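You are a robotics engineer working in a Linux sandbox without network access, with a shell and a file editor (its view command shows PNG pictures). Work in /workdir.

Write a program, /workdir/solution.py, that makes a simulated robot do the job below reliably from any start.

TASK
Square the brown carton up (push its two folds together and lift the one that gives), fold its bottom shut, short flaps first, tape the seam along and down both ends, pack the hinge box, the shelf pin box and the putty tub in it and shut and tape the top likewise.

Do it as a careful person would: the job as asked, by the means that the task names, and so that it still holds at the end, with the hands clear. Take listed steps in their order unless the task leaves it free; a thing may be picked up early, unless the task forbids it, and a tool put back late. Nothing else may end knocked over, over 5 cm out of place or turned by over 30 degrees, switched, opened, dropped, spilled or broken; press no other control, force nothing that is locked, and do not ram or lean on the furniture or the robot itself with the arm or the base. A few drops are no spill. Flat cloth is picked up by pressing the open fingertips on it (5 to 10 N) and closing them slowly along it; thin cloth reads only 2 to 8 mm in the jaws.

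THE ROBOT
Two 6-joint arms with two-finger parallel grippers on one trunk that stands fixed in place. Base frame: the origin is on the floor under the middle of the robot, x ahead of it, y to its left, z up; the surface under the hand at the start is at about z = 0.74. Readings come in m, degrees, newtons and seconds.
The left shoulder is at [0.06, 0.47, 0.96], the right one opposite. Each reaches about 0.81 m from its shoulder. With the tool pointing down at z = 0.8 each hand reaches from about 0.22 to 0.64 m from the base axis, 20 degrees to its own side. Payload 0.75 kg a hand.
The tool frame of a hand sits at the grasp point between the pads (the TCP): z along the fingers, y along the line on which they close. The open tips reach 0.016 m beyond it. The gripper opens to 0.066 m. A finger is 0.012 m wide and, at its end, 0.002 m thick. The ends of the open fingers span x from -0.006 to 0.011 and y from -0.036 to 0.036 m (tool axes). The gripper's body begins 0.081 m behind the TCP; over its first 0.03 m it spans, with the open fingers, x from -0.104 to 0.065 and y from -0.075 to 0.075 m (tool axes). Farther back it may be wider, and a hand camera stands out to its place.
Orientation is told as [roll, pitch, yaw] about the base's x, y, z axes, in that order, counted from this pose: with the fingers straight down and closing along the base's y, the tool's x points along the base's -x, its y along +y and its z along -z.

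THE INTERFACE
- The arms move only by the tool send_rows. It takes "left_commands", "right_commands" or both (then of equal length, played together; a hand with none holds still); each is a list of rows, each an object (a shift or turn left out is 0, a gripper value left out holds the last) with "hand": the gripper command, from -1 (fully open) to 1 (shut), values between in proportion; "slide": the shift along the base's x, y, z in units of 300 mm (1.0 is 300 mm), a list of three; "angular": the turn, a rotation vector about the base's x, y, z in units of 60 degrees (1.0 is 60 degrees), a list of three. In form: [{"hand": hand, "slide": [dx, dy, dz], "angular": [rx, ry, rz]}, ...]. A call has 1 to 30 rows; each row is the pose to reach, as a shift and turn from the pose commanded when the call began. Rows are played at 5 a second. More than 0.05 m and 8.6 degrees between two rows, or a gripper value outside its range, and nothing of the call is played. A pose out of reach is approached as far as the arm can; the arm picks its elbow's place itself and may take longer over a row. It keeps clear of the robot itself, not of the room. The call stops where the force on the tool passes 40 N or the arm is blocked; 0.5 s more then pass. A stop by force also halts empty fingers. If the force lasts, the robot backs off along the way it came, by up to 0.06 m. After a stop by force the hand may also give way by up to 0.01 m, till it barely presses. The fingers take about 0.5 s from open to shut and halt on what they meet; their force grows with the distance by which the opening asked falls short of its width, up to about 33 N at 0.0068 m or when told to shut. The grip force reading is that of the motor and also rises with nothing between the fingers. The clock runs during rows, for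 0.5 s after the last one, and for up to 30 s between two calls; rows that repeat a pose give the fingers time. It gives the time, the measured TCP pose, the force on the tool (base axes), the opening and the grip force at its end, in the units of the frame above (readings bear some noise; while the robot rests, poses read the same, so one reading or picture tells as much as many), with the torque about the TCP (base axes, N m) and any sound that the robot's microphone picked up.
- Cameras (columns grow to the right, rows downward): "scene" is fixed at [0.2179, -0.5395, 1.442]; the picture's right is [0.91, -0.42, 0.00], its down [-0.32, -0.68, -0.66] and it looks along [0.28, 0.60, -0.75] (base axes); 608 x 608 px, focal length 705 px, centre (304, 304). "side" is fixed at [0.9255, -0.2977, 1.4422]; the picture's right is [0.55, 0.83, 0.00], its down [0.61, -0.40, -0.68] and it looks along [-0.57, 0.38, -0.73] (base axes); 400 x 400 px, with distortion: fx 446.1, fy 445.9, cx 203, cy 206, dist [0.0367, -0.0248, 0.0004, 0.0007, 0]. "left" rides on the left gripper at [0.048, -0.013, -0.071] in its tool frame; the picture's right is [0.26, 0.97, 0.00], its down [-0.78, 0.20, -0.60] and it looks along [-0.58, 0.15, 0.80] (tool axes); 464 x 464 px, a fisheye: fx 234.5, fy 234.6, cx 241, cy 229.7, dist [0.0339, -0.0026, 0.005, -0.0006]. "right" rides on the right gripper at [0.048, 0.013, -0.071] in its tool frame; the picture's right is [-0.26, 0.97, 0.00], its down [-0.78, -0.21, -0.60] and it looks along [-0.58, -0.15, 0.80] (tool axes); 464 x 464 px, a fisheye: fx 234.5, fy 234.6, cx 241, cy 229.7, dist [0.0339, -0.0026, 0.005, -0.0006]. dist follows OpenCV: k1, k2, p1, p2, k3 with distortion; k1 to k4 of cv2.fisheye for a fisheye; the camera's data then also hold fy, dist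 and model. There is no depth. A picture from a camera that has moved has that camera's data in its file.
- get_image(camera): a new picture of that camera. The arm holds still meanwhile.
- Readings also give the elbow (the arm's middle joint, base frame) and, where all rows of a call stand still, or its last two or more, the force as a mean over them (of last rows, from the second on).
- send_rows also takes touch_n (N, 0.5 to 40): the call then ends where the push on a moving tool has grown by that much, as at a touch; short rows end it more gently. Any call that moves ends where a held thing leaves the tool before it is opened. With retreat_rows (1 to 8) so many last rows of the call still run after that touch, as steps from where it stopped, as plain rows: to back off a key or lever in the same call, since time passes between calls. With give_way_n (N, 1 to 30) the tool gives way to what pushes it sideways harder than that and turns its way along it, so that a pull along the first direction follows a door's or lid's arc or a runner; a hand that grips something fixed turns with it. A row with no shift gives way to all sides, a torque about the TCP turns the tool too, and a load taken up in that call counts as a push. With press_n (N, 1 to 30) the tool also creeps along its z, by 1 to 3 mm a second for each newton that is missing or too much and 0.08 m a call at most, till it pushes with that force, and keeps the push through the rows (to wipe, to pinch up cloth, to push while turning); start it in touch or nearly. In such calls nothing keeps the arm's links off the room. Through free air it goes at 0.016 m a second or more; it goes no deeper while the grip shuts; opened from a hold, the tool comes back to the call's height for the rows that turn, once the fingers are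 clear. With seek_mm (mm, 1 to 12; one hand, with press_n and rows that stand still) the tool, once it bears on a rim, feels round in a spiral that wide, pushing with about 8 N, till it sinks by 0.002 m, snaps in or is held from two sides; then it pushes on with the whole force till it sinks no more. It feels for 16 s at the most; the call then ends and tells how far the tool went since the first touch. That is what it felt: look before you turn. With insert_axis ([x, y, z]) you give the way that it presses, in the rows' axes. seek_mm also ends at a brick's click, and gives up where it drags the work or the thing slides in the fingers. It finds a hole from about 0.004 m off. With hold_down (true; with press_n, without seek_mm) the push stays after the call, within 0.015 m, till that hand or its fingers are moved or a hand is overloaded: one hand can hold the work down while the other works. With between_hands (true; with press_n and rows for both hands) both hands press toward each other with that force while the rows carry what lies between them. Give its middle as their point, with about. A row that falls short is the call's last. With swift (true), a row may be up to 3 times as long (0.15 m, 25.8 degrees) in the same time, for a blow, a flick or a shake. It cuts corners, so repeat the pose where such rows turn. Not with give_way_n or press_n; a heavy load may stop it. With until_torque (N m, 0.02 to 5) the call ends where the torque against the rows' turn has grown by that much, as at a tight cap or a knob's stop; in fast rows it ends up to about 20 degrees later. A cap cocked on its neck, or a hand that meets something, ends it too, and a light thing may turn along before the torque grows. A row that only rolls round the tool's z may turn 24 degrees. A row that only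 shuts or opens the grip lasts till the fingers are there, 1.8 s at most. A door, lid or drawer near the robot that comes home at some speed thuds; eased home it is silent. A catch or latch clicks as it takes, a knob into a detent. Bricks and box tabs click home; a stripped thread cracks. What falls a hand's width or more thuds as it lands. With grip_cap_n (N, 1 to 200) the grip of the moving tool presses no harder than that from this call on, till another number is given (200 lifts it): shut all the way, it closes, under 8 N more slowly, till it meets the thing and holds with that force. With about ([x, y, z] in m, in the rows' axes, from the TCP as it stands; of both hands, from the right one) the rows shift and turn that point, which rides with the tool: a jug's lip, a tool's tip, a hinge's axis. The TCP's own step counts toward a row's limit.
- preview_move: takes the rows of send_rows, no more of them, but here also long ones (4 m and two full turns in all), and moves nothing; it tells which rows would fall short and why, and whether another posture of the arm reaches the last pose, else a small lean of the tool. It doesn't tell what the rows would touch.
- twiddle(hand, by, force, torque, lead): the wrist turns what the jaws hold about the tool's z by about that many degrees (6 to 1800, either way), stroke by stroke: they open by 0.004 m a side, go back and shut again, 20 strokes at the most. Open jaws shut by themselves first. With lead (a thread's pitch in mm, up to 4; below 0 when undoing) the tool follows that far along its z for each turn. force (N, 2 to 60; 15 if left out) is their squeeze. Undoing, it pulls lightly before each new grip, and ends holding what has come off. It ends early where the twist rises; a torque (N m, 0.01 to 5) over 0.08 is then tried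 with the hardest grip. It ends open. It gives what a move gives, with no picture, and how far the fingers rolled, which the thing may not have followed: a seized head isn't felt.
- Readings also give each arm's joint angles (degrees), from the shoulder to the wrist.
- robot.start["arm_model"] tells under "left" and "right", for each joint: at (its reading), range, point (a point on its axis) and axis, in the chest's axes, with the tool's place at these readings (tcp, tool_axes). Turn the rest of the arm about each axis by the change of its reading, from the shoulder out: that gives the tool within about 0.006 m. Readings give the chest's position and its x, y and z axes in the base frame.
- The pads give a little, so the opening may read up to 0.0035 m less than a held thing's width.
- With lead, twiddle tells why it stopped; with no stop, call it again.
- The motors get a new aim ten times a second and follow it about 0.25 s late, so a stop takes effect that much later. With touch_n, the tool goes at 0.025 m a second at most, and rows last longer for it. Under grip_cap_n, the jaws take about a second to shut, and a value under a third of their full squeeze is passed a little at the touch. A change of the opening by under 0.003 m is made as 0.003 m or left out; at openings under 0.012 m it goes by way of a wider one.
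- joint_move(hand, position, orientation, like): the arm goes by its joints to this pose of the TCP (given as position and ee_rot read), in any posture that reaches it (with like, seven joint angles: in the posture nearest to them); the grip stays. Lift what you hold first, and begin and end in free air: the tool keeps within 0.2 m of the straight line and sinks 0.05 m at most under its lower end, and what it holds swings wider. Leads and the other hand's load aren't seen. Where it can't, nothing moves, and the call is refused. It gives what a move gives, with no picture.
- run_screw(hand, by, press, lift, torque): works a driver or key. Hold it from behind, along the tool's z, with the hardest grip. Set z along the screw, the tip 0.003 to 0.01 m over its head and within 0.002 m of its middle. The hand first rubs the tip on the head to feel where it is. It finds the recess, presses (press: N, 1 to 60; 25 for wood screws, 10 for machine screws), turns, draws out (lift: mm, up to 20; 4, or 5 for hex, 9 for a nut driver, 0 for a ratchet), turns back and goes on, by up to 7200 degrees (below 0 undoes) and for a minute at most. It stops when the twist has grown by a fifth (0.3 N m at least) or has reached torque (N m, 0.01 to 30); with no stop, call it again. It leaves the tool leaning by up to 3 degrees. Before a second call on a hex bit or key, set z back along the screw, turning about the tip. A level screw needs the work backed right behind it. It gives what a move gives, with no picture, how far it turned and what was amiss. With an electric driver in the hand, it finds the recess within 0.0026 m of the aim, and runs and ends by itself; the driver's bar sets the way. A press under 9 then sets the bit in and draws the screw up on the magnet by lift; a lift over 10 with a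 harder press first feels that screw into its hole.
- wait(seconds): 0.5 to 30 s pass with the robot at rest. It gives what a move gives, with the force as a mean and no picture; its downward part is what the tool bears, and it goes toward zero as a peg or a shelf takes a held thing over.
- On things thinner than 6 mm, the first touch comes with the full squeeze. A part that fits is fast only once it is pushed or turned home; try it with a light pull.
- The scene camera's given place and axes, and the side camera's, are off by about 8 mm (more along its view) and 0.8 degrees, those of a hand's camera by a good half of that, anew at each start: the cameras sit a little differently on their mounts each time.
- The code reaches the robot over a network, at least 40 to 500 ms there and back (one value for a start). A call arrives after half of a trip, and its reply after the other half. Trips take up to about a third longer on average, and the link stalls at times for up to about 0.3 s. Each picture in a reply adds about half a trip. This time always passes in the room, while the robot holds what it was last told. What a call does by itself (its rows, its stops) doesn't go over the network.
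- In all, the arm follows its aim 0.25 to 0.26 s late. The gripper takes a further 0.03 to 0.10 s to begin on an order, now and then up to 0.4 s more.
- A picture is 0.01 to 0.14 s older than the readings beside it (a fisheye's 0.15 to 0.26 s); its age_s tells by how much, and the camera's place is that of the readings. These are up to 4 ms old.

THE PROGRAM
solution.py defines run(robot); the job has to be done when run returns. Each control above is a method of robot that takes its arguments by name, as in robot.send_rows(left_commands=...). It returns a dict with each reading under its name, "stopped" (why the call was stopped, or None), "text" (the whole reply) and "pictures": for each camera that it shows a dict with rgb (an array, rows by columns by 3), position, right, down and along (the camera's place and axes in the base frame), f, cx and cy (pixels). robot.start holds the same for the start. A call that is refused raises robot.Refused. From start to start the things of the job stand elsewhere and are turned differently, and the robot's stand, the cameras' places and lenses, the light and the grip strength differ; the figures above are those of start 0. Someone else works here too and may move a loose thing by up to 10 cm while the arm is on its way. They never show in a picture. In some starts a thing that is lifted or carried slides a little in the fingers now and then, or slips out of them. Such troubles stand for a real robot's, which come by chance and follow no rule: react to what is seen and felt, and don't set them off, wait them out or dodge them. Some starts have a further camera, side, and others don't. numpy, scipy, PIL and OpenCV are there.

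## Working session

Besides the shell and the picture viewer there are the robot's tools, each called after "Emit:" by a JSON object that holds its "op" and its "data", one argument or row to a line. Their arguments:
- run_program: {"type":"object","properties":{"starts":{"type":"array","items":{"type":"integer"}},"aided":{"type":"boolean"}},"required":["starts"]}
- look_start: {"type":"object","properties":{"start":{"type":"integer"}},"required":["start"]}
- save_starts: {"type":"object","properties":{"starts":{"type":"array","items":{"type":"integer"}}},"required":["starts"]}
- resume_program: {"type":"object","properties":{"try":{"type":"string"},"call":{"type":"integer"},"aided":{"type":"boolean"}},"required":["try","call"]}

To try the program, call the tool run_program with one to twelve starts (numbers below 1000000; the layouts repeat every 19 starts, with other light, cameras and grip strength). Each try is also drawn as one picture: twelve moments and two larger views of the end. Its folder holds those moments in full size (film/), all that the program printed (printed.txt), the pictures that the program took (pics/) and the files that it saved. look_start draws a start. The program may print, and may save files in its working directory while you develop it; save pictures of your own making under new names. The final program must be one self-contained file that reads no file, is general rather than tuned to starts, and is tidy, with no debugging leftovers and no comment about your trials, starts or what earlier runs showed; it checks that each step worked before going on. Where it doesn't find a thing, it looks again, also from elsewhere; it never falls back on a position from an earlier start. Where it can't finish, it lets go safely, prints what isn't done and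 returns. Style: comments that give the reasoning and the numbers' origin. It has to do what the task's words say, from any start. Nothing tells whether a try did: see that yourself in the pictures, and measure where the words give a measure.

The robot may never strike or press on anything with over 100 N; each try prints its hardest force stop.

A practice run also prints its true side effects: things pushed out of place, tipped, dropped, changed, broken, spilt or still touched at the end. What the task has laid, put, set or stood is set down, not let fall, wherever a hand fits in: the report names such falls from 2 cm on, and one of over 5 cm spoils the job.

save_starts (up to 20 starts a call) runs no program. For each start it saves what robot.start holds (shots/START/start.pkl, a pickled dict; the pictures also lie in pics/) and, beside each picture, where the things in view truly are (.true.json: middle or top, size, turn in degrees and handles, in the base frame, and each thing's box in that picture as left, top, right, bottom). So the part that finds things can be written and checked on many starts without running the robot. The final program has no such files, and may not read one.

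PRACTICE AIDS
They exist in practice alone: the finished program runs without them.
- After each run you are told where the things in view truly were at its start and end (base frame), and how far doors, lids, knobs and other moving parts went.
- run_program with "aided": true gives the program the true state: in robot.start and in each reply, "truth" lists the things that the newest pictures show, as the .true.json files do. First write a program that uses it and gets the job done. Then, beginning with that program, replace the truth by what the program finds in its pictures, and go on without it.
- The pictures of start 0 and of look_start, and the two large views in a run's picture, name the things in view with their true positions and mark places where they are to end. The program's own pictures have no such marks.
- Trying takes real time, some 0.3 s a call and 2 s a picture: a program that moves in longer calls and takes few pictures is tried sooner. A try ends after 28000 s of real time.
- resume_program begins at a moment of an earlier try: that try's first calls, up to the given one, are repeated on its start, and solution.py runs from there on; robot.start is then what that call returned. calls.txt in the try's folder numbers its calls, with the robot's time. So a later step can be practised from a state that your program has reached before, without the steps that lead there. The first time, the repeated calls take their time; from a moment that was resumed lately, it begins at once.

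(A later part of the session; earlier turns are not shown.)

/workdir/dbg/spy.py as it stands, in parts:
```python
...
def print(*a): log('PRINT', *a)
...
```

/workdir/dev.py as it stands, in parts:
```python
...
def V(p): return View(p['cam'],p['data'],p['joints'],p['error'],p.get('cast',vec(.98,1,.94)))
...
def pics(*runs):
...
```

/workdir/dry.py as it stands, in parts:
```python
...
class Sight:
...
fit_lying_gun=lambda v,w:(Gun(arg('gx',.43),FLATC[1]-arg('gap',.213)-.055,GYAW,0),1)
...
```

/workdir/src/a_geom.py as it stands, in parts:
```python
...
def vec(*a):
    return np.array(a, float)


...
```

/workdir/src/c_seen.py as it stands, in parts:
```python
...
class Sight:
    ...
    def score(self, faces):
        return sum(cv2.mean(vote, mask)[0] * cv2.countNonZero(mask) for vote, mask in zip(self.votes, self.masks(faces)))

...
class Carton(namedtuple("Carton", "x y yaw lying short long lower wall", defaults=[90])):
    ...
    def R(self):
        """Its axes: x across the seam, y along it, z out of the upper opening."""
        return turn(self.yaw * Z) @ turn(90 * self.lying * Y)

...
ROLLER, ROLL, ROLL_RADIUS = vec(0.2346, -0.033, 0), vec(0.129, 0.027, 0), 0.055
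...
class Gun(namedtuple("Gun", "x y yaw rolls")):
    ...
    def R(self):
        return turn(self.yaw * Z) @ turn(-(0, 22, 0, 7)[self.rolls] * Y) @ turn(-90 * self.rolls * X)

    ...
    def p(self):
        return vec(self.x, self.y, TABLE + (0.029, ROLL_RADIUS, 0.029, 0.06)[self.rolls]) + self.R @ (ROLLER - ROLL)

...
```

```bash
cd /workdir && cat src/d_task.py src/e_shut.py src/g_pack.py
```

```text
# ---------------------------------------------------------------- looking
def leaning(hand, lean, spin, pitch=0):
    """Fingers down, spun about the upright, then leant to point toward the other arm and pitched to
    point back at the robot. At a spin of 90 the camera is on the inner side, at -90 on the outer."""
    s = SIDE[hand]
    return turn(pitch * Y) @ turn(-s * lean * X) @ turn(s * spin * Z) @ DOWN


# Fingertip x, y (own side), z, then lean, spin and pitch: postures as unlike as those of the job,
# all with the marked-out work place in the part of the picture that the fingers leave free.
SURVEY = [(0.36, 0.15, 0.97, 10, 0, 0), (0.36, 0.13, 0.95, 30, 60, 0), (0.38, 0.16, 0.95, 15, -80, 0),
          (0.42, 0.20, 0.91, 55, -40, 15), (0.33, 0.20, 0.91, 60, 10, -25)]
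SURE = 0.45      # the contrast of a fit that is believed: a right one has 0.6 or more, a wrong one about 0.3


def survey(body):
    """Find the flat carton and, from its known size, both arms' errors."""
    for higher in 0, 0.02, 0.06, 0.1:
        views = []
        for x, y, z, *turns in SURVEY:
            poses = {hand: Pose(vec(x, SIDE[hand] * y, z + higher), leaning(hand, *turns)) for hand in HANDS}
            # The hand that starts nearer the middle gets out of the other's way first.
            for hand in sorted(body.unsure, key=lambda hand: SIDE[hand] * body.arms[hand].pose.p[1]):
                body.jump(hand, poses[hand])
            with body.attempt():
                body.move(**poses)
            views += body.look(*HANDS)
        rough = rough_flat(views)
        if rough is None:
            continue
        errors, (x, y, yaw) = calibrate(views, rough)
        carton = Carton(x + SHORT / 2 * sin(yaw), y - SHORT / 2 * cos(yaw), yaw, True, 0, 0, 0, FLAT)
        # It fits every picture only if it lay still meanwhile.
        if min(Sight(pair, card).contrast(carton.faces(), 6) for pair in zip(views[::2], views[1::2])) > SURE:
            for hand, arm in body.arms.items():
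                arm.error = errors[hand]
                arm.steer()
            return carton
    raise Unfinished("the flat carton is not to be seen")


def overlook(body, y, farther=0):
    body.move(grip=OPEN, **{hand: Pose(vec(0.39, y + SIDE[hand] * (0.19 + farther), 1.07), leaning(hand, 38, 0, 6))
                            for hand in HANDS})
    return body.look(*HANDS)


def find_carton(body, *guesses):
    """Look from both ends, and if that leaves doubt, again from wider apart."""
    for farther in 0, 0.05, 0.1:
        carton, contrast = fit_carton(overlook(body, np.clip(guesses[0].y, -0.12, 0.12), farther), guesses)
        if contrast > SURE:
            return carton
        guesses = (*guesses, carton)
    raise Unfinished("the carton is not to be made out")


def find_gun(body, fallen=False):
    """One clear picture will do, but which way up a fallen gun lies takes them all: glare may hide its hub."""
    views = []
    for *place, pitch in (0.42, -0.32, 1.04, 5), (0.42, -0.2, 1.08, 5), (0.38, -0.42, 1.08, 5), (0.5, -0.3, 1.06, -15):
        body.move(grip=OPEN, right=Pose(vec(*place), leaning("right", 3, 0, pitch)))
        views += body.look("right")
        gun, contrast = fit_lying_gun(views[-1:], [0])
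        if contrast > SURE and not fallen:
            return gun
    gun, contrast = fit_lying_gun(views, range(4))
    if contrast > 0.35:
        return gun
    raise Unfinished("the tape gun is not to be seen")


def find_good(body, good):
    for x, y, spin in (0.40, 0.36, -90), (0.40, 0.32, 0), (0.42, 0.22, -60):
        body.move(grip=OPEN, left=Pose(vec(x, y, 1.03), leaning("left", 0, spin)))
        top, contrast = fit_good(body.look("left"), good)
        if contrast > SURE:
            return top
    raise Unfinished(f"the {good.name} is not to be seen")


WORK_X = 0.376      # midway between the robot's base plate and the placard


class Bench:
    """The free stretch of table between the tape gun and the goods."""

    def __init__(self, body):
        self.gun = find_gun(body)
        tops = {good: find_good(body, good) for good in GOODS}
        self.left_edge = min(top.p[1] + (good_faces(good) @ top.R[1]).min() for good, top in tops.items())

    @property
    def right_edge(self):
        return self.gun.y + ROLL_RADIUS

    @property
    def middle(self):
        """The carton's x, y, yaw for work with both hands; a level hand needs 0.25 m from there."""
        y = min(self.right_edge + 0.27, (self.right_edge + self.left_edge) / 2)
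        return vec(WORK_X, np.clip(y, -0.04, 0.09), 0)

    @property
    def for_packing(self):
        """Farther right the left arm would be at full stretch over the flaps."""
        return np.maximum(self.middle, (0, 0.02, 0))


# ---------------------------------------------------------------- squaring up
class Folds:
    """Poses of the shut fingertips on the two folds of the carton while it lies on a long wall."""

    def __init__(self, carton):
        self.R = turn(carton.yaw * Z)
        self.origin = vec(carton.x, carton.y, TABLE + BOARD) - LONG / 2 * self.R[:, 1]
        self.raised = dict.fromkeys(HANDS, 0.0)      # how much too high each fingertip's height reads

    def corner(self, hand, y, z, lean, squeeze=0, down=0):
        """The tips' leading corner, 9 mm off the tool's axis, at y, z from the right fold's crease.
        A corner lets the fold turn; a finger's flat side would hold it shut."""
        R = self.R @ leaning(hand, lean, 90)
        return Pose(self.origin + self.R @ vec(0, y, z + self.raised[hand]) - 0.009 * R[:, 0], R,
                    self.R @ vec(0, -SIDE[hand] * squeeze, -down))

    def lifter(self, angle, squeeze=0, down=0, y=0, z=0):
        """The left fold is the one that gives: it rises on an arc as wide as a short wall."""
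        return self.corner("left", LONG + SHORT * cos(angle) + y, SHORT * sin(angle) + z, 17, squeeze, down)

    def anvil(self, angle, squeeze=0, down=0, y=0, z=0):
        """Its heel is on the table. It leans back as the wall rises, since the camera stands out 34 degrees."""
        lean = np.interp(angle, (55, 88), (17, 38))
        return self.corner("right", y - 0.003 * sin(angle), z + 0.011 * sin(lean) - BOARD, lean, squeeze, down)


def reach_folds(body, carton, bench):
    """Bring a fingertip to each fold. The gun may lie 2 cm from the right one, so the hands come in steeply."""
    folds, angle, lean = Folds(carton), carton.wall, np.interp(carton.wall, (20, 80), (-10, 35))

    def beside(z, down=0):
        return {"left": folds.corner("left", LONG + SHORT * cos(angle) + 0.014, SHORT * sin(angle - FLAT) + z,
                                     min(lean, 17), 0, down),
                "right": folds.corner("right", -0.011, z, lean, 0, down)}

    body.move(grip=SHUT, **beside(0.2 - 0.1 * sin(angle)))
    body.move(**beside(0.07))
    if Sight(body.look(*HANDS), card).contrast(carton.faces(), 9) < SURE:
        raise Hindered("the carton is no longer where it was seen")
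    body.move(0.05, **beside(0.01), within=0.012)
    body.settle(*HANDS)
    if angle == FLAT:
        # The folds are 7 mm high; a light touch on the table tells each tip's height better than sight.
        body.move(0.02, **beside(-BOARD - 0.002, 2))
        folds.raised = {hand: arm.pose.p[2] - arm.aim.p[2] - 0.002 for hand, arm in body.arms.items()}
    body.move(**beside(-0.001))
    # To lean, each hand needs 6 cm beside its fold; the carton is shoved away from what is nearer than that.
    y = folds.origin[1]
    folds.origin += folds.R[:, 1] * (np.clip(y, bench.right_edge + 0.06, bench.left_edge - 0.065 - LONG - SHORT) - y)
    body.move(0.04, left=folds.lifter(angle, y=0.014), right=folds.anvil(angle, y=0.005, z=0.002))
    body.move(0.02, right=[folds.anvil(angle, y=-0.002, z=0.002), folds.anvil(angle, 0, 2, -0.002)])
    body.settle("left", within=0.001)
    body.move(0.02, left=folds.lifter(angle))
    return folds


def push_open(body, carton, bench):
    def squeeze(angle):
        """Like a toggle, the flat carton takes 26 N at first and little once it has begun to open."""
        return np.interp(angle, (5, 8, 14, 25, 35, 45, 58), (26, 24, 18, 10, 7, 5, 4))

    folds, first = reach_folds(body, carton, bench), carton.wall
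    for force in np.linspace(2, squeeze(first), 5):
        body.move(left=folds.lifter(first, force), right=folds.anvil(first, force, 1), within=0.012)
    arc = [(max(a, first), squeeze(max(a, first))) for a in (5, 8, 14, 25, 35, 45, 58)]
    for part in arc[:2], arc[2:4], arc[4:]:
        body.move(0.03, left=[folds.lifter(*a) for a in part], right=[folds.anvil(*a, z=a[0] / 2e4) for a in part],
                  within=0.014)
    # Between the tips it goes to where the right wall can swing out 0.1 m without meeting the gun.
    folds.origin, folds.R = vec(WORK_X, bench.middle[1] + 0.05 - LONG / 2, TABLE + BOARD), np.eye(3)
    body.move(0.06, left=folds.lifter(*arc[-1]), right=folds.anvil(*arc[-1], z=0.0035))
    body.move(0.04, left=[folds.lifter(a, 2, 2) for a in (73, 88)], right=[folds.anvil(a, 2, z=0.002) for a in (73, 88)])
    # Pinned to the table by the left hand, it is bent on by the 42 degrees that its creases spring back.
    body.move(left=folds.lifter(90, 2, 12))
    body.move(right=[folds.corner("right", -0.06, 0.09, 38), folds.corner("right", -0.2, 0.16, 45)])
    body.move(0.06, left=[folds.lifter(a, 1, 10 if a < 115 else 5) for a in np.linspace(90, 132, 8)])
    body.pause(SETTING)
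    body.move(0.06, left=[folds.lifter(a, z=max(0, 100 - a) / 1000) for a in np.linspace(132, 65, 10)])


SETTING = 6      # seconds in which a held crease takes its set


def square_up(body, carton, bench):
    square = Carton(*(bench.middle + 0.05 * Y), True, 0, 0, 0)
    carton = find_carton(body, carton)
    for _ in range(5):
        with body.attempt(*HANDS):
            push_open(body, carton._replace(wall=carton.wall if carton.wall > 6 else FLAT), bench)
        carton = find_carton(body, square, square._replace(wall=45), square._replace(wall=5), carton)
        if carton.wall > 80:
            return carton._replace(wall=90)
    raise Unfinished("the carton does not stay square")


# ---------------------------------------------------------------- shifting and turning over
def both(body, place, carton, stations, **options):
    """Both hands alike, each at its own end of the carton, so that their pushes cancel."""
    body.move(**{hand: [place(carton, hand, *station) for station in stations] for hand in HANDS}, **options)


def on_short_wall(carton, hand, off=0, up=0, push=0):
    """Both open fingertips side by side. A lying carton is pushed low down, or it would shear."""
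    s, frame, R = SIDE[hand], turn(carton.yaw * Z), leaning(hand, 24, -90)
    z = TABLE + 0.04 if carton.lying else carton.rim[2] - 0.02
    spot = vec(0, s * (END + off), z + up) + 0.002 * R[:, 0]
    return Pose(vec(carton.x, carton.y, 0) + frame @ spot, frame @ R, -s * push * frame @ Y)


def round_corner(carton, hand, off=0, up=0, push=0):
    """One open fingertip on each side of an upright edge. The left hand leans farther, to reach the far edge."""
    s, R = SIDE[hand], turn(-33 * Z) @ leaning(hand, 35 if hand == "left" else 22, -90)
    spot = s * vec(SHORT / 2 + BOARD + off - 0.033 * cos(33), END + off - 0.033 * sin(33), 0)
    return carton.pose(spot + (up - 0.02) * Z + 0.002 * R[:, 0], R, -s * push * vec(0.3, 1, 0))


def shove(body, hold, *places):
    """Loosely between both hands: a squeeze would tilt the carton onto one end, about which it would swing."""
    way = [places[0].at(place) for a, b in zip(places, places[1:]) for place in np.linspace(a[:3], b[:3], 7)]
    both(body, hold, way[0], [(0.03, 0.06), (0.014,)], grip=OPEN)
    body.settle(*HANDS, within=0.003)
    body.move(0.06, **{hand: [hold(step, hand) for step in way] for hand in HANDS})
    both(body, hold, way[-1], [(0, 0, 4), (0,), (0.012,)], speed=0.05)
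    both(body, hold, way[-1], [(0.03, 0.06)])


def clasp(spot, hand, yaw, off=0, squeeze=0, up=0, lean=80):
    """The shut fingertips end-on against a short wall: only their ends grip on card."""
    s, frame = SIDE[hand], turn(yaw * Z)
    return Pose(spot + frame @ vec(0, s * (END + off), up), frame @ leaning(hand, lean, -75), -s * squeeze * frame @ Y)


def carry(body, way, squeeze):
    """Clasp the carton between both hands and take it along a way of (point between the tips, yaw)."""
    (start, yaw), (end, _) = way[0], way[-1]
    both(body, clasp, start, [(yaw, 0.04, 0, 0.14, 45), (yaw, 0.015, 0, 0.04, 70), (yaw, 0.01)], grip=SHUT)
    body.settle(*HANDS)
    both(body, clasp, start, [(yaw,), (yaw, 0, squeeze)], speed=0.04)
    body.move(0.1, **{hand: [clasp(spot, hand, yaw, 0, squeeze) for spot, yaw in way[1:-1]] for hand in HANDS})
    both(body, clasp, end, [(0, 0, squeeze), (0,), (0, 0.008, 0, 0.002)], speed=0.03)
    both(body, clasp, end, [(0, 0.015, 0, 0.04, 70), (0, 0.04, 0, 0.1, 55)])


def drag(body, carton, goal):
    steps = [carton.at(place) for place in np.linspace(carton[:3], goal[:3], 8)]
    carry(body, [(step.middle + 0.035 * step.R[:, 2], step.yaw) for step in steps], 6)


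def shift(body, carton, bench, goal, within):
    """Move the carton over the table till it is seen that near to the goal's x, y and yaw."""
    for _ in range(9):
        off = np.abs(goal - carton[:3]) > within
        if not off.any():
            return carton
        hoped = carton.at(goal)
        with body.attempt(*HANDS):
            if carton.long >= 40 and not carton.lying:
                # With the flaps out of the way, two opposite corners guide it in every direction.
                shove(body, round_corner, carton, hoped)
            elif off[0] and np.all(np.abs(bench.middle - carton[:3])[1:] < (0.02, 10)):
                # The fingers' sides are slick, so along x it has to be dragged; only the middle has room for that.
                drag(body, carton, hoped := carton.at(bench.middle))
            else:
                hoped = carton._replace(y=bench.middle[1] if off[0] else goal[1], yaw=0)
                shove(body, on_short_wall, carton, carton._replace(yaw=0), hoped)
        carton = carton.at(find_carton(body, hoped, carton)[:3])
    raise Unfinished("the carton does not go where the hands need it")


def tip_over(body, carton, bench):
    """A quarter turn that brings the far side up. Lifted 43 mm beyond its middle, the carton
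    swivels on the fingertips and hangs that way by itself."""
    if carton.lying:
        after, rise = carton.at(bench.middle)._replace(lying=False), 0
    else:       # the folded flaps put its centre of mass 12 mm toward the open end
        after, rise = Carton(*(bench.middle - 0.04 * X), True, 0, 0, 90), -0.012
    for squeeze in 5, 7, 9, 9:
        carton = shift(body, carton, bench, bench.middle, (0.06, 0.015, 6))
        start = carton.middle + turn(carton.yaw * Z) @ vec(0.043, 0, rise)
        end = after.middle + vec(-rise, 0, 0.043)
        # So high that the corner on which it rolls just leaves the table.
        top = vec(*end[:2], TABLE + math.hypot(start[2] - TABLE, end[2] - TABLE) + 0.015)
        up = [(start + (k, k, min(1, 0.15 + 1.8 * k)) * (top - start), (1 - k) * carton.yaw) for k in np.linspace(0, 1, 7)]
        with body.attempt(*HANDS):
            carry(body, [(start, carton.yaw), *up, (end + 0.012 * Z, 0), (end + 0.002 * Z, 0)], squeeze)
        carton = find_carton(body, after, carton)._replace(wall=90)
        if carton.lying == after.lying:
            return carton
    raise Unfinished("the carton does not turn over")


# ---------------------------------------------------------------- folding
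def at_short_flap(carton, hand, lean, off=0, z=-0.01, push=0):
    """The lower fingertip braces the wall under the crease; the upper one sweeps the flap as the hand rises."""
    s, R = SIDE[hand], leaning(hand, lean, 0, -15)
    return carton.pose(vec(0.025, s * (END + off), z) - s * 0.034 * R[:, 1], R, push * R[:, 2])


def crease_short_flaps(body, carton):
    both(body, at_short_flap, carton, [(30, 0.08, 0.08), (60, 0.045)], grip=OPEN)
    body.settle(*HANDS)
    both(body, at_short_flap, carton, [(60, 0.03)] + [(lean, 0, -0.01, 4) for lean in (60, 45, 30, 15, 5)], speed=0.04)
    body.pause(SETTING)
    both(body, at_short_flap, carton, [(10, 0.018, 0.03), (40, 0.06, 0.03)])


def gap_at_corner(angle, inset):
    """Across and up from the fingertip on the short flap to the one on the long flap."""
    radius = np.interp(angle, (0, 30), (0.04, 0.06))
    return inset + BOARD - radius * sin(angle), (radius * cos(angle) + 0.005) / sin(57)


def at_corner(carton, hand, angle, down=0, out=0, up=0, inset=0.037):
    """One fingertip pins the short flap; the hand rolls about it, so that the other sweeps a long flap."""
    s, gap = SIDE[hand], gap_at_corner(angle, inset)
    R = leaning(hand, 57, s * atan2(*gap))
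    to_middle = -s * (min(0.066, math.hypot(*gap)) / 2 + 0.002) * R[:, 1] - 0.0035 * R[:, 0]
    return carton.pose(vec(s * (SHORT / 2 - inset), s * (0.085 + out), up - 0.005) + to_middle, R, -down * Z)


def catch_short_flaps(body, carton):
    both(body, at_corner, carton, [(-14, 0, 0.075, 0.05)], grip=OPEN)
    body.settle(*HANDS)
    both(body, at_corner, carton, [(-14, 0, 0, 0.03), (-14, 2), (-14, 10)], speed=0.05)
    both(body, at_corner, carton, [(angle, 10) for angle in (0, 10, 20, 30)])
    for angle in (40, 50):
        both(body, at_corner, carton, [(angle, 10)], grip=opening(math.hypot(*gap_at_corner(angle, 0.037))))
    body.pause(SETTING)
    both(body, at_corner, carton, [(30, 8), (10, 8), (-14, 8), (-14, 0)], grip=OPEN)
    both(body, at_corner, carton, [(-14, 0, 0.003, 0.02, 0.047), (-14, 0, 0.05, 0.05, 0.05)], speed=0.04)


def on_long_flap(carton, hand, angle, push=0, up=0):
    s, R = SIDE[hand], leaning(hand, 45, 0, -12)
    along, out = vec(-s * sin(angle), 0, cos(angle)), vec(s * cos(angle), 0, sin(angle))
    crease = vec(s * (SHORT + BOARD) / 2, -s * 0.007, up)
    return carton.pose(crease + 0.053 * along + 0.005 * out - 0.0035 * R[:, 0], R, -push * out)


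def crease_long_flaps(body, carton):
    both(body, on_long_flap, carton, [(5, 0, 0.05)], grip=SHUT)
    body.settle(*HANDS)
    both(body, on_long_flap, carton, [(5,)] + [(angle, min(5, angle / 8)) for angle in range(20, 91, 10)], speed=0.04)
    # Stiff card keeps the tips high; they get 0.7 N more for each millimetre of that.
    body.move(**{hand: on_long_flap(carton, hand, 90, np.clip(5 + 700 * (arm.pose.p - arm.aim.p)[2], 5, 10))
                 for hand, arm in body.arms.items()})
    body.pause(SETTING)
    both(body, on_long_flap, carton, [(70,), (50,), (35, 0, 0.03)], speed=0.06)


def fold_shut(body, carton, bench):
    """Creased card springs back by two fifths, so the flaps are folded in three stages. The long ones end
    as a roof at about 50 degrees over the short ones, which one hand can then press flat."""
    for _ in range(9):
        if carton.long >= 45:
            return carton
        carton = shift(body, carton, bench, bench.middle, (0.03, 0.035, 13))
        if carton.long >= 15:
            stage, hoped = crease_long_flaps, carton._replace(short=85, long=50)
        elif carton.short >= 30:
            stage, hoped = catch_short_flaps, carton._replace(short=85, long=25)
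        else:
            stage, hoped = crease_short_flaps, carton._replace(short=55)
        with body.attempt(*HANDS):
            stage(body, carton)
        carton = find_carton(body, hoped, carton)
    raise Unfinished("the flaps do not stay folded")


# ---------------------------------------------------------------- packing
def over_good(good, top, up=0):
    """Across its width at its middle, 8 mm deep, with the hand pitched as it will be in the carton."""
    yaw = -70 if good.colour is yellow else wrap(atan2(top.R[1, 0], top.R[0, 0]) + 45, 180) - 45
    R = turn(yaw * Z) @ leaning("left", 0, 0, -good.pitch)
    return Pose(top.p + (up - 0.008) * Z - 0.0035 * R[:, 0], R)


def in_carton(carton, good, z):
    """The gripper's 0.15 m rail goes in along the seam, so the hand tilts to reach toward an end. Its pitch keeps
    the bracket high. The good enters midway between the long flaps, then moves on to make room for the camera."""
    x, y = good.berth
    return carton.pose(vec(np.interp(z, (0.035, 0.075), (x, x - 0.016)), y, z), leaning("left", -280 * y, 0, -good.pitch))


def holds(body, good):
    """A box that has tumbled is held across its height."""
    return any(abs(body.left.width - size) < 0.006 for size in good.size[1:])


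def pick_up(body, good, far):
    body.move(left=[over_good(good, far, 0.2), over_good(good, far, 0.06)])
    top, contrast = fit_good(body.look("left"), good)
    if contrast < SURE or np.linalg.norm(top.p - far.p) > 0.035:
        raise Hindered(f"the {good.name} is no longer where it was seen")
    body.move(0.06, left=over_good(good, top, 0.02))
    body.settle("left")
    body.move(0.04, left=over_good(good, top), within=0.007)
    body.settle("left", within=0.002)
    body.grip("left", SHUT, grip_cap_n=14)      # light card and thin plastic
    if not holds(body, good) or Sight(body.look("left"), good.colour).offset(top.p + good_faces(good) @ top.R.T) > 0.014:
        body.grip("left", OPEN)
        raise Hindered(f"the jaws missed the {good.name}")
    body.move(0.12, left=over_good(good, top, 0.2))


def put_in(body, carton, good):
    """The bracket comes to rest on the far flap with the good about a centimetre over the floor."""
    body.move(0.12, left=in_carton(carton, good, 0.13))
    body.settle("left")
    body.move(0.06, left=[in_carton(carton, good, z) for z in (0.075, 0.035, 0.13 * abs(good.berth[1]) - 0.072)])
    if not holds(body, good):
        raise Hindered(f"the {good.name} has slipped out")
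    body.grip("left", opening(good.size[1] + 0.01))
    body.move(0.08, left=[in_carton(carton, good, z) for z in (0.035, 0.13)])


def pack(body, carton, bench, good):
    for _ in range(5):
        carton, packed = shift(body, carton, bench, bench.for_packing, (0.03, 0.035, 13)), False
        body.move(right=Pose(vec(0.39, carton.y - 0.26, 1.07), leaning("right", 42, 0, 6)))
        try:
            top = find_good(body, good)
        except Unfinished:
            if lies_inside(overlook(body, carton.y), carton, good):      # it slipped out over the carton
                return carton
            raise
        with body.attempt("left"):
            pick_up(body, good, top)
        for _ in range(3):
            if holds(body, good):
                with body.attempt("left"):
                    view = body.look("right")
                    if Sight(view, card).offset(carton.faces()) > 0.012:      # someone has moved it
                        carton, _ = fit_carton(view, [carton])
                    put_in(body, carton, good)
                    packed = True
        body.grip("left", OPEN, grip_cap_n=200)
        carton = find_carton(body, carton)
        if packed:
            return carton
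    raise Unfinished(f"the {good.name} is not in the carton")


# ---------------------------------------------------------------- the job
def run(robot):
    body = Body(robot)
    to_do = ["square the carton up", "fold the bottom shut", "tape the bottom",
             *(f"pack the {good.name}" for good in GOODS), "fold the top shut", "tape the top"]
    try:
        for _ in job(body):
            print("Done:", to_do.pop(0))
    except (Unfinished, Hindered) as reason:
        print(f"Gave up, as {reason}. Not done:", "; ".join(to_do))
    body.right.steer()
    body.withdraw(*HANDS)


def job(body):
    """Yields after each of the task's steps."""
    carton, bench = survey(body), Bench(body)
    carton = square_up(body, carton, bench)
    yield
    carton = tip_over(body, carton, bench)
    carton = fold_shut(body, carton, bench)
    yield
    carton = seal(body, carton, bench)
    yield
    for _ in range(2):
        carton = tip_over(body, carton, bench)
    for good in GOODS:
        carton = pack(body, carton, bench, good)
        yield
    carton = fold_shut(body, carton, bench)
    yield
    seal(body, carton, bench)
    yield
```

```bash
cd /workdir && cat src/c_motion.py; cat dev.py; cat t33.py; cat mk.sh; ls; ls ex
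```

```text
# ---------------------------------------------------------------- moving
# Degrees by which each joint's command has to differ from its goal: the sag under the arm's
# own weight, and the lead that it takes to overcome the joint's friction.
SAG = vec(0, -0.9, -0.4, 0, 0, 0)
FRICTION = vec(0.13, 0.6, 0.45, 0.22, 0.24, 0.18)
GIVE = vec(0.72, 0.17, 0.22, 0.9, 0.45, 0.9)     # degrees that each joint yields per N m
OPEN, SHUT = -1.0, 1.0

# Fingertip position and tool axes as they truly are, and the force that the tips are to exert there.
Pose = namedtuple("Pose", "p R push", defaults=[np.zeros(3)])


def opening(width):
    """The gripper command for this gap between the fingers."""
    return max(OPEN, (0.03 - width) / 0.04)


class Hindered(Exception):
    """A move was cut short, or a step saw that it could not go on. It may be tried afresh."""


class Unfinished(Exception):
    """A step could not be done."""


class Arm:
    """Turns true poses into commands, and readings into true poses."""

    def __init__(self, hand):
        self.hand = hand
        self.error, self.cast = np.zeros(12), None      # see View
        self.trim = np.zeros(6)           # what settling has added; it fades as the arm moves on
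        self.lead = np.zeros(6)           # -1 to 1: the way that each joint last moved
        self.point, self.frame = TIP * Z, np.eye(3)      # what poses refer to, in the tool frame

    def read(self, reply):
        R = Rotation.from_euler("xyz", reply[self.hand + "_ee_rot"], degrees=True).as_matrix() @ DOWN
        self.reading = vec(*reply[self.hand + "_position"]), R
        self.joints = inverse(self.hand, *self.reading, np.delete(reply[self.hand + "_joint angles"], 2))
        self.force = vec(*reply[self.hand + "_wrist_force"])
        self.twist = vec(*reply[self.hand + "_moment"]) @ R[:, 2]
        self.width = reply[self.hand + "_width"]

    @property
    def tips(self):
        p, R = forward(self.hand, self.joints + self.error[:6])
        return Pose(p + TIP * R[:, 2], R)

    @property
    def pose(self):
        p, R = forward(self.hand, self.joints + self.error[:6])
        return Pose(p + R @ self.point, R @ self.frame)

    @property
    def miss(self):
        return np.linalg.norm(self.pose.p - self.aim.p)

    def steer(self, thing=None):
        """From now on poses are those of a held thing that is at this pose now, or of the bare tips."""
        p, R = forward(self.hand, self.joints + self.error[:6])
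        self.point, self.frame = (R.T @ (thing.p - p), R.T @ thing.R) if thing else (TIP * Z, np.eye(3))
        p, R = forward(self.hand, self.goal + self.error[:6])
        self.aim = Pose(p + R @ self.point, R @ self.frame, self.aim.push)

    def hold_here(self):
        """After a stop the robot counts its rows from the measured pose."""
        self.sent, self.aim, self.goal = self.reading, self.pose, self.joints

    def joints_for(self, pose, wrist=None):
        R, near = pose.R @ self.frame.T, np.r_[self.goal[:3], wrist] if wrist else self.goal
        return inverse(self.hand, pose.p - R @ self.point, R, near) - self.error[:6]

    def command_for(self, pose):
        goal = self.joints_for(pose)
        self.lead = np.clip(self.lead + (goal - self.goal) / 0.15, -1, 1)
        self.trim = self.trim * math.exp(-np.abs(goal - self.goal).max() / 25)
        self.aim, self.goal = pose, goal
        command = goal + SAG + self.trim + self.lead * FRICTION
        if pose.push.any():
            wrench = np.r_[pose.push, np.cross(pose.R @ self.frame.T @ self.point, pose.push)]
            command = command + GIVE * np.degrees(wrench @ jacobian(self.hand, goal))
        return forward(self.hand, np.clip(command, JOINT_MIN + 0.5, JOINT_MAX - 0.5))

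    def rows_for(self, poses, grip):
        p0, R0 = self.sent
        rows = []
        for pose in poses:
            p, R = self.sent = self.command_for(pose)
            rows.append({"slide": ((p - p0) / 0.3).tolist(), "angular": (turn_of(R @ R0.T) / 60).tolist()})
            if grip is not None:
                rows[-1]["hand"] = float(grip)
        return rows

    def correct(self):
        miss = self.goal - self.joints
        self.lead = np.where(np.abs(miss) > 0.15, np.sign(miss), self.lead)
        self.trim = np.clip(self.trim + 0.6 * miss, -1.5, 1.5)


def between(a, b, count):
    share = np.arange(1, count + 1) / count
    turns = Slerp([0, 1], Rotation.from_matrix([a.R, b.R]))(share).as_matrix()
    return [Pose(a.p + s * (b.p - a.p), R, a.push + s * (b.push - a.push)) for s, R in zip(share, turns)]


class Body:
    def __init__(self, robot):
        self.robot = robot
        self.arms = {hand: Arm(hand) for hand in HANDS}
        self.left, self.right = self.arms.values()
        self.heard = ""                   # sounds since this was last emptied
        self.unsure = set(HANDS)          # hands of which the last commanded pose isn't known
        self.read(robot.start)
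        for arm in self.arms.values():
            arm.hold_here()

    def read(self, reply):
        for arm in self.arms.values():
            arm.read(reply)
        self.heard += str(reply.get("heard") or "")
        return reply

    def call(self, control, **arguments):
        """Raises Hindered unless the robot did all of it."""
        try:
            reply = self.read(control(**arguments))
            stop, short = reply["stopped"], [key for key in reply if "out of reach" in key]
        except self.robot.Refused as refusal:
            stop, short = None, [str(refusal)]
        if stop or short:
            self.unsure.update(HANDS if short else ())
            for arm in self.arms.values():
                arm.hold_here()
            raise Hindered(stop or short[0])

    def jump(self, hand, pose, wrist=None):
        """Go by the joints. Unlike rows this names an absolute pose, so the command is known afterwards."""
        arm = self.arms[hand]
        if wrist:
            arm.goal = np.r_[arm.goal[:3], wrist]
        p, R = arm.sent = arm.command_for(pose)
        rpy = Rotation.from_matrix(R @ DOWN).as_euler("xyz", degrees=True)
        self.call(self.robot.joint_move, hand=hand, position=p.tolist(), orientation=rpy.tolist(),
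                  like=np.insert(arm.goal, 2, 0).tolist())
        self.unsure.discard(hand)

    def swing_wrist(self, hand, pose, wrist):
        """Into the posture nearest to these wrist angles. The robot doesn't always find a way at once."""
        for higher in 0.01, 0.02, 0.04:
            with suppress(Hindered):
                return self.jump(hand, pose._replace(p=pose.p + higher * Z), wrist)
        return self.jump(hand, pose, wrist)

    def move(self, speed=0.15, grip=None, left=None, right=None, within=math.inf, **options):
        """Take one hand, or both in step, through a pose or a list of poses, to within so far of the last."""
        ways = {hand: way if isinstance(way, list) else [way] for hand, way in zip(HANDS, (left, right)) if way}
        for hand in sorted(self.unsure & set(ways)):
            self.jump(hand, self.arms[hand].pose)
        poses = {hand: [] for hand in ways}
        for leg in zip(*(zip([self.arms[hand].aim] + way, way) for hand, way in ways.items())):
            # Five rows a second; 5 degrees or 5 N a row leave room for the lead under the limit of 8.6 degrees.
            count = max(max(np.linalg.norm(b.p - a.p) * 5 / speed,
                            (np.linalg.norm(turn_of(b.R @ a.R.T)) + np.linalg.norm(b.push - a.push)) / 5)
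                        for a, b in leg)
            for hand, (a, b) in zip(ways, leg):
                poses[hand] += between(a, b, max(1, math.ceil(count - 1e-6)))
        for first in range(0, max(map(len, poses.values())), 30):
            rows = {hand + "_commands": self.arms[hand].rows_for(poses[hand][first:first + 30], grip) for hand in ways}
            self.call(self.robot.send_rows, **rows, **options)
        for arm in map(self.arms.get, ways):
            if arm.miss > within:
                raise Hindered(f"the {arm.hand} hand has slipped or is caught, {arm.miss:.3f} m from its aim")

    def settle(self, *hands, within=0.0015):
        """In free air: take out what the soft joints still miss their aim by."""
        for _ in range(4):
            off = [arm for arm in map(self.arms.get, hands) if arm.miss > within]
            if not off:
                return
            for arm in off:
                arm.correct()
            self.move(**{arm.hand: arm.aim for arm in off})

    def grip(self, hand, value, **options):
        self.move(grip=value, **{hand: self.arms[hand].aim}, **options)

    def pause(self, seconds):
        self.read(self.robot.wait(seconds=seconds))

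    def look(self, *hands):
        """Pictures lag by up to 0.26 s, so the arms first come to rest."""
        self.pause(0.5)
        views = []
        for arm in map(self.arms.get, hands):
            data = self.robot.get_image(camera=arm.hand)["pictures"][arm.hand]
            views.append(View(arm.hand, data, arm.joints, arm.error, arm.cast))
            arm.cast = views[-1].cast
        return views

    def withdraw(self, *hands):
        """Back along the fingers, then up to over the standing carton's flaps."""
        for hand in hands:
            p, R, _ = self.arms[hand].pose
            back = p - 0.03 * R[:, 2]
            with suppress(Hindered):
                self.move(0.06, **{hand: [Pose(back, R), Pose(vec(*back[:2], max(back[2], 1.02)), R)]})

    @contextmanager
    def attempt(self, *hands):
        """If the work within is hindered, these hands get clear; the caller then looks how things stand."""
        try:
            yield
        except Hindered as reason:
            print("Backing off:", reason)
            self.withdraw(*hands)


import glob,pickle,sys,time
for f in sorted(glob.glob('/workdir/src/*.py')): exec(compile(open(f).read(),f,'exec'))
import builtins
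for _k, _v in list(globals().items()):
    if isinstance(_v, type) and _v.__module__ == __name__: _v.__module__ = 'builtins'; setattr(builtins, _k, _v)
np.set_printoptions(precision=2,suppress=True,linewidth=170)
def rpy2R(rpy): return Rotation.from_euler('xyz', rpy, degrees=True).as_matrix() @ DOWN
def img(v): return np.ascontiguousarray(np.clip(v.rgb*140,0,255).astype(np.uint8)[...,::-1])
def tile(ims,cols,f='/workdir/v/a.png',s=1):
    ims=list(ims)+[ims[0]*0]*(-len(ims)%cols)
    m=np.vstack([np.hstack(ims[i:i+cols]) for i in range(0,len(ims),cols)]); cv2.imwrite(f,cv2.resize(m,None,fx=s,fy=s,interpolation=cv2.INTER_AREA))
def path_q(hand, poses, q0=None):
    q = vec(40,0,90,0,80,30) if q0 is None else q0; out=[]; far=0
    P=[poses[0]]
    for a,b in zip(poses,poses[1:]): P+=between(a,b,max(1,int(max(np.linalg.norm(turn_of(b.R@a.R.T))/2,np.linalg.norm(a.p-b.p)/.01))))
    for p in P:
        q=inverse(hand,p.p-TIP*p.R[:,2],p.R,q); out.append(q); far=max(far,np.linalg.norm(forward(hand,q)[0]-(p.p-TIP*p.R[:,2])))
    return np.array(out),far
def show_q(tag,hand,poses,q0=None):
    Q,far=path_q(hand,poses,q0)
    print(tag,hand[0],'start',Q[0].round(),'end',Q[-1].round(),'margin',np.minimum(Q-JOINT_MIN,JOINT_MAX-Q).min(0).round(),'min|q6|',np.abs(Q[:,4]).min().round(),'step',np.abs(np.diff(Q,axis=0)).max().round(),'FAR' if far>1e-4 else '')
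    return Q[-1]
def V(p): return View(p['cam'],p['data'],p['joints'],p['error'],p.get('cast',vec(.98,1,.94)))
def over(v,faces,vote=None,crop=True):
    m=next(Sight.masks(type('s',(),{'views':[v]}),faces)); i=img(v) if vote is None else cv2.cvtColor(np.uint8(127+127*vote),cv2.COLOR_GRAY2BGR)
    i[m>cv2.erode(m,np.ones((3,3)))]=(255,0,255) if vote is not None else (0,255,0)
    return cv2.resize(i[0:260,100:360] if crop else i,(400,400),interpolation=cv2.INTER_AREA if not crop else cv2.INTER_LINEAR)
def pics(*runs):
    out=[]
    for D in [D for r in runs for D in sorted(glob.glob(f'runs/{r}'+'*'*('_' not in r)))]:
        if not glob.glob(D+'/pics.pkl'): continue
        P=pickle.load(open(D+'/pics.pkl','rb')); F=sorted([f for f in glob.glob(D+'/pics/*.png') if '/000_' not in f],key=lambda f:int(f.split('/')[-1].split('_')[0]))
        for i,p in enumerate(P):
            if 'rgb' not in p['data']: p['data']['rgb']=cv2.imread(F[i-len(P)])[...,::-1]
            out.append((D[5:],p))
    return out
def gun_true(G0,truth):
    t=truth['red tape gun']; c=np.array(t['centre']); h=np.array(t['handles'][0])
    def res(x):
        G=turn(x)@G0
        return np.r_[(G@vec(0.0931,0.0176,0)-(c-h))*1000, wrap(atan2(G[1,0],G[0,0])-t['yaw'])*math.hypot(G[0,0],G[1,0])*1.5, (acos(G[2,2])-t['tilt'])*1.5, x*0.005]
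    G=turn(least_squares(res,np.ones(3)).x)@G0
    return Pose((h+c-G@vec(0.0931,0.0176,0))/2+G@vec(.2346,-.033,0),G)
from dev import *
from multiprocessing import Pool
cv2.setNumThreads(1)
P=[(D,p) for D,p in pics(*sys.argv[1:]) if p['tag'].startswith(('find_gun','take_gun:5','take_gun:4'))]
def one(i):
    D,p=P[i]; t=time.process_time(); v=V(p); g,q=fit_lying_gun([v],[0]); t=time.process_time()-t; T=p['truth']['red tape gun']
    c=g.p+g.R@(vec(.0931,.0176,0)-ROLLER)
    return D[1:].replace('_start','_'),p['n'],g.rolls,T['tilt'],int(np.linalg.norm(c-T['centre'])*1000),int(wrap(g.yaw-T['yaw'])),round(float(q),2),p['tag'][0],round(t,1)
R=Pool(2).map(one,range(len(P)))
print(len(R),'median q',np.median([r[6] for r in R]),'time',R[0][-1])
for r in R:
    if (r[3]>10 or r[4]>16 or abs(r[5])>5) and r[6]>.4 or r[6]<.55 and r[7]=='t': print(*r[:-1],end='; ')
#!/bin/bash
# ./mk.sh ex/eN.py [mark.pkl]
cd /workdir; (cat src/*.py dbg/spy.py; python3 -c "
import sys
print('RESUME =', repr(open(sys.argv[1],'rb').read()) if len(sys.argv)>1 else None)" $2; cat $1) > solution.py; python3 -m py_compile solution.py
[ -n "$2" ] && python3 -c "from dev import *;print('call',pickle.load(open('$2','rb'))['n'])"; true
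__pycache__
calls.py
camu.py
cpos.py
crop.py
dbg
dev.py
dry.py
dsum.py
ex
gunlog.py
hp.py
kin.py
last.sh
lg.py
lg.sh
lg2.py
lib0.py
m.pkl
mk.sh
mkmark.py
mont.py
pics
runs
shots
solution.py
src
src_065
src_066
src_old
start0
sub.py
t1.py
t10.py
t11.py
t12.py
t13.py
t14.py
t15.py
t16.py
t17.py
t18.py
t19.py
t2.py
t20.py
t21.py
t22.py
t23.py
t24.py
t25.py
t26.py
t27.py
t28.py
t29.py
t3.py
t30.py
t31.py
t32.py
t33.py
t34.py
t4.py
t5.py
t6.py
t7.py
t8.py
t9.py
tr.py
v
e1.py
e2.py
e3.py
e4.py
e5.py
e6.py
e7.py
f1.py
f10.py
f11.py
f12.py
f13.py
f14.py
f15.py
f16.py
f17.py
f18.py
f19.py
f2.py
f20.py
f21.py
f3.py
f4.py
f5.py
f6.py
f7.py
f8.py
f9.py
g.py
g1.py
g2.py
g3.py
g4.py
none.py
old_e_shut.txt
```

```bash
cd /workdir && cat dbg/spy.py && cat ex/none.py && cat t34.py && cat > t35.py <<'E'
from dev import *
cases=[('054_start8',(300,303,306)),('065_start8',(25,28)),('065_start8',(352,355)),('066_start16',(423,426,429))]
for D,ns in cases:
    P=[p for _,p in pics(D) if p['n'] in ns]
    views=[V(p) for p in P]; T=P[0]['truth']['red tape gun']
    print(D,ns,'true',np.round(T['centre'],3),T['yaw'],T['tilt'])
    s=Sight(views,red)
    for r in range(4):
        g,q=fit_lying_gun(views,[r]); c=g.p+g.R@(vec(.0931,.0176,0)-ROLLER)
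        print('  r',r,np.round(c,3),round(g.yaw),'score',round(s.score(g.faces)),'q',round(float(q),2))
E
python3 t35.py
```

```text
# ---- development only
import pickle, sys, builtins, traceback
for _k, _v in list(globals().items()):
    if isinstance(_v, type) and _v.__module__ == __name__: _v.__module__ = 'builtins'; setattr(builtins, _k, _v)
np.set_printoptions(precision=3, suppress=True, linewidth=170)
LOG = []; DRY = False
def log(*a): LOG.append(f'[{S.n}] ' + ' '.join(map(str, a))); DRY and builtins.print(LOG[-1])
def print(*a): log('PRINT', *a)
def where(k=1):
    f = sys._getframe(); out = []
    while f:
        if f.f_globals is globals() and f.f_code.co_name not in ('f', 'w', 'move', 'call', 'where', 'note', 'both', 'look', '<genexpr>', 'roll', '<lambda>') and f.f_code.co_name[0] != '_': out.append(f'{f.f_code.co_name}:{f.f_lineno - f.f_code.co_firstlineno}')
        f = f.f_back
    return '<'.join(out[:k])
class Spy:
    def __init__(s, robot):
        s.r = robot; s.start = robot.start; s.Refused = robot.Refused; s.n = 0; s.truth = {}; s.seen = set(); s.pics = []; s.calls = []; s.body = None; s.heard = []; s.rest = {}
    def note(s, rep):
        T = {t['name'].replace('brown carton ', ''): t for t in rep.get('truth') or []}
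        if T: s.truth.update(T); s.seen = set(T)
        for k, h in (('red tape gun', 'right'), ('returns board', ''), *((g.name, 'left') for g in GOODS)):
            if k in T:
                c = vec(*T[k]['centre']); held = h and .015 < rep.get(h + '_width', s.body.arms[h].width if s.body else 1) < .056 and (h == 'right' or np.linalg.norm(c - s.body.arms[h].reading[0]) < .25)
                boxed = h == 'left' and 'inside' in s.truth and np.linalg.norm((c - s.truth['inside']['top'])[:2]) < .13
                if k in s.rest and np.linalg.norm(c - s.rest[k]) > .004 and not held and not boxed: log('MOVED', k, mm(s.rest[k]), mm(c), 't', T[k].get('tilt'), where(2))
                if k not in s.rest or np.linalg.norm(c - s.rest[k]) > .004: s.rest[k] = c
    def __getattr__(s, name):
        def f(**kw):
            try: rep = getattr(s.r, name)(**kw)
            except s.Refused as e: log('REFUSED', where(2), e); raise
            s.n += 1; s.note(rep)
            if rep.get('stopped'): log('STOP', where(2), rep['stopped'][:100])
            if rep.get('heard'): s.heard.append(rep['heard'])
            for k in rep:
                if k not in s.start and k not in ('taken', 'stops so far', 'heard') and not k.startswith('stopped') and 'mean force' not in k and 'joints allow' not in k: log('KEY', where(2), k[:28], ':', str(rep[k])[:90])
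            if name == 'get_image':
                c = kw['camera']; a = s.body.arms.get(c)
                s.pics.append(dict(n=s.n, tag=where(2), cam=c, data={k: v for k, v in rep['pictures'][c].items() if k != 'rgb'}, joints=a and a.joints, error=a and a.error, cast=a and a.cast, truth=dict(s.truth), seen=s.seen, poses={h: a.pose for h, a in s.body.arms.items()}))
            elif 'left_position' in rep:
                s.calls.append(dict(n=s.n, where=where(2), rep={k: v for k, v in rep.items() if k not in ('pictures', 'text')}, arms={h: dict(a.__dict__) for h, a in s.body.arms.items()}))
            return rep
        return f
def mm(v): return '(' + ' '.join(f'{a * 1000:.0f}' for a in v) + ')'
def i3(v): return mm(np.array(v) / 1000)
def state():
    T = {k: S.truth[k] for k in S.seen}; out = []
    for n, t in sorted(T.items(), key=lambda a: a[0].split()[::-1]):
        if 'flap' in n and min(abs(t['now']), abs(t['now'] - 91)) > 1.5: out.append(''.join(w[0] for w in n.split()[:2]).upper() + f"={t['now']:.0f}")
    w = [t['now'] if n != 'back wall' else 180 - t['now'] for n, t in T.items() if 'wall' in n]
    if w and abs(w[0] - 90) > 1.5: out.append(f'W={w[0]:.0f}')
    h = S.heard; S.heard = []
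    return ' '.join(out + h)
def st(tag='', hs=HANDS):
    log(tag, ' '.join(h[0].upper() + mm(a.pose[0]) + 'e' + mm(a.pose[0] - a.aim[0]) + 'F' + i3(a.force) for h, a in S.body.arms.items() if h in hs), state())
def mark(name, **more):
    if not DRY: pickle.dump(dict(n=S.n, arms={h: dict(a.__dict__) for h, a in S.body.arms.items()}, truth=S.truth, **more), open(f'mark_{name}.pkl', 'wb'))
def gun_true(G0):
    t=S.truth['red tape gun']; c=np.array(t['centre']); h=np.array(t['handles'][0])
    def res(x):
        G=turn(x)@G0
        return np.r_[(G@vec(0.0931,0.0176,0)-(c-h))*1000, wrap(atan2(G[1,0],G[0,0])-t['yaw'])*math.hypot(G[0,0],G[1,0])*1.5, (acos(G[2,2])-t['tilt'])*1.5, x*0.005]
    G=turn(least_squares(res,np.ones(3)).x)@G0
    return Pose((h+c-G@vec(0.0931,0.0176,0))/2+G@vec(.2346,-.033,0),G)
def true_carton(c):
    T = S.truth; w = [T[k]['centre'] for k in ('brown carton', 'back wall')] if {'brown carton', 'back wall'} <= S.seen else [T[k]['centre'] for k in ('left wall', 'right wall')]
    if c.wall < 80 and 'left wall' in T: w = [T[k]['pivot'] for k in ('front top flap', 'front bottom flap')]
    return c.at((*np.mean(w, 0)[:2], c.yaw + wrap(T.get('brown carton', T.get('inside'))['yaw'] - 90 - c.yaw, 180)))
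def after(name):
    def deco(hook):
        fn = globals()[name]
        def w(*a, **k):
            out = fn(*a, **k)
            try: DRY or hook(out, *a)
            except Exception as e: S.truth and log('hook', name, repr(e))
            return out
        globals()[name] = w
    return deco
def _carton(c):
    return f'{mm(c[:2])} {c.yaw:.0f} {"lying" if c.lying else ""} s{c.short} l{c.long} w{c.wall:.0f}' + (' err' + i3(np.subtract(c[:3], true_carton(c)[:3]) * (1000, 1000, 1)) if S.truth else '')
@after('survey')
def _(c, b): log('flat', _carton(c), *[i3(a.error[:6]) for a in b.arms.values()])
@after('fit_carton')
def _(out, views, guesses): S.pics[-1]['guesses'] = [tuple(g) for g in guesses]; mark(S.n, c=out[0]); log(where(2).split('<')[1], _carton(out[0]), f'q{out[1]:.2f}', state())
@after('fit_lying_gun')
def _(out, views, ways): g = out[0]; log(where(), mm(g[:2]), round(g.yaw), f'r{g.rolls}/{len(views)}', f'q{out[1]:.2f}', 'err' + mm(g.p - gun_true(g.R).p) if S.truth else '')
@after('fit_held_gun')
def _(out, v, tips): g = out[0]; log('   ', where(2).split('<')[1], 'gun moved', mm(g.R.T @ (g.p - S.body.right.pose.p)), f'q{out[1]:.2f}', 'err' + mm(g.R.T @ (g.p - gun_true(g.R).p)) if S.truth else '')
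@after('fit_good')
def _(out, views, g): log(where(), g.name, mm(out[0].p), f'q{out[1]:.2f}', 'err' + mm(out[0].p - S.truth[g.name]['centre'] - g.size[2] / 2 * Z) if S.truth else '')
@after('bare_spots')
def _(out, views, c): S.pics[-1]['carton'] = tuple(c); log('BARE', out)
def _goods(c): return ' '.join(f"{k[:5]}{mm(c.R.T @ (vec(*t['centre']) - vec(c.x, c.y, 0)))}t{t.get('tilt')}" for k, t in S.truth.items() if k in S.seen and k in [g.name for g in GOODS] and abs(t['centre'][1] - c.y) < .15)
@after('lies_inside')
def _(out, views, c, g): log('inside', out, _goods(c))
@after('pack')
def _(out, b, c, bench, g): log('packed', _goods(true_carton(out)))
@after('roll')
def _(out, b, c, *stn):
    a = b.right; t = gun_true(a.pose.R) if S.truth else a.pose; G = c.R.T @ t.R
    if S.truth: c = true_carton(c)
    log('  roll', mm(stn[-1][:2]), mm(c.R.T @ (t.p - c.rim - .002 * Z)), round(atan2(-G[1, 0], -G[2, 0])), 'slip', mm(c.R.T @ (t.p - a.pose.p)), jaws(c), state())
def jaws(c=None):
    if not S.truth: return ''
    a = S.body.right; p, R = forward('right', a.joints + a.error[:6]); g = gun_true(a.pose.R); H = R @ DOWN @ turn(180 * Z)
    out = 'jaw' + i3(turn_of(H.T @ g.R)) + mm(g.R.T @ (p + TIP * R[:, 2] - g.p) + ROLLER) + f" M{(H.T @ S.calls[-1]['rep']['right_moment'])[2] * 100:.0f}"
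    if c: c = true_carton(c); z = c.R.T @ g.R[:, 2]; out += f' head{atan2(-z[1], -z[0]):.0f} tilt{atan2(-z[2], -z[0]):.0f}'
    return out
_offset = Sight.offset
def _o(s, *a):
    q = _offset(s, *a)
    if q > .007: log('  offset', where(), f'{q * 1000:.0f}')
    return q
Sight.offset = _o
_contrast = Sight.contrast
def _c(s, *a):
    q = _contrast(s, *a)
    if q < .62 and where().split(':')[0] in ('reach_folds', 'tape', 'survey'): log('  check', where(), f'{q:.2f}')
    return q
Sight.contrast = _c
_init = Body.__init__
def _i(b, robot): _init(b, robot); S.body = b
Body.__init__ = _i
_run = run
def run(robot):
    global S, M
    S = Spy(robot); S.note(robot.start)
    try:
        if 'main' in globals():
            b = Body(S)
            if RESUME:
                M = pickle.loads(RESUME); S.n = M['n']; S.truth = {**M['truth'], **S.truth}; b.unsure = set()
                for h in HANDS: b.arms[h].__dict__.update(M['arms'][h])
                b.read(robot.start)
            main(b)
        else: _run(S)
    except Exception as e: log('EXC', repr(e), [f'{f.name}:{f.lineno}' for f in traceback.extract_tb(e.__traceback__)][1:])
    finally:
        if not DRY:
            pickle.dump(S.pics, open('pics.pkl', 'wb')); pickle.dump(S.calls, open('calls.pkl', 'wb')); open('log.txt', 'w').write('\n'.join(LOG) + '\n'); builtins.print(LOG[-1])
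exec(open('dry.py').read().split("if __name__")[0])
G=Gun(*map(float,sys.argv[1].split(',')[:3]),int(sys.argv[1].split(',')[3])); fit_lying_gun=lambda v,w:(G,1)
def main(b):
    world('roll'); world('carton',Carton(.376,-.012,44,False,90,50,0)); find_gun(b); right_gun(b,G); leave_gun(b)
run(fake)
054_start8 (300, 303, 306) true [ 0.42 -0.19  0.77] -3.0 176
  r 0 [ 0.27 -0.18  0.77] -14 score -807 q 0.11
  r 1 [ 0.41 -0.19  0.79] -11 score 2837 q 0.45
  r 2 [ 0.27 -0.18  0.77] 18 score -864 q 0.11
  r 3 [ 0.23 -0.17  0.79] 180 score 2905 q 0.6
065_start8 (25, 28) true [ 0.39 -0.3   0.77] -6.0 0
  r 0 [ 0.39 -0.3   0.77] -7 score 3396 q 0.65
  r 1 [ 0.4  -0.3   0.79] 0 score 2477 q 0.37
  r 2 [ 0.39 -0.29  0.77] 14 score 1532 q 0.33
  r 3 [ 0.39 -0.32  0.79] -6 score 2981 q 0.52
065_start8 (352, 355) true [ 0.4  -0.3   0.77] -6.0 0
  r 0 [ 0.4  -0.3   0.77] -6 score 2548 q 0.63
  r 1 [ 0.41 -0.31  0.79] 1 score 2413 q 0.42
  r 2 [ 0.4  -0.3   0.77] 14 score 616 q 0.25
  r 3 [ 0.4  -0.32  0.79] -5 score 2884 q 0.52
066_start16 (423, 426, 429) true [ 0.57 -0.29  0.79] 119.0 90
  r 0 [ 0.58 -0.33  0.77] -73 score 941 q 0.18
  r 1 [ 0.57 -0.28  0.79] 119 score 3650 q 0.74
  r 2 [ 0.58 -0.33  0.77] -41 score 642 q 0.16
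  r 3 [ 0.57 -0.29  0.79] 121 score 2930 q 0.55
```

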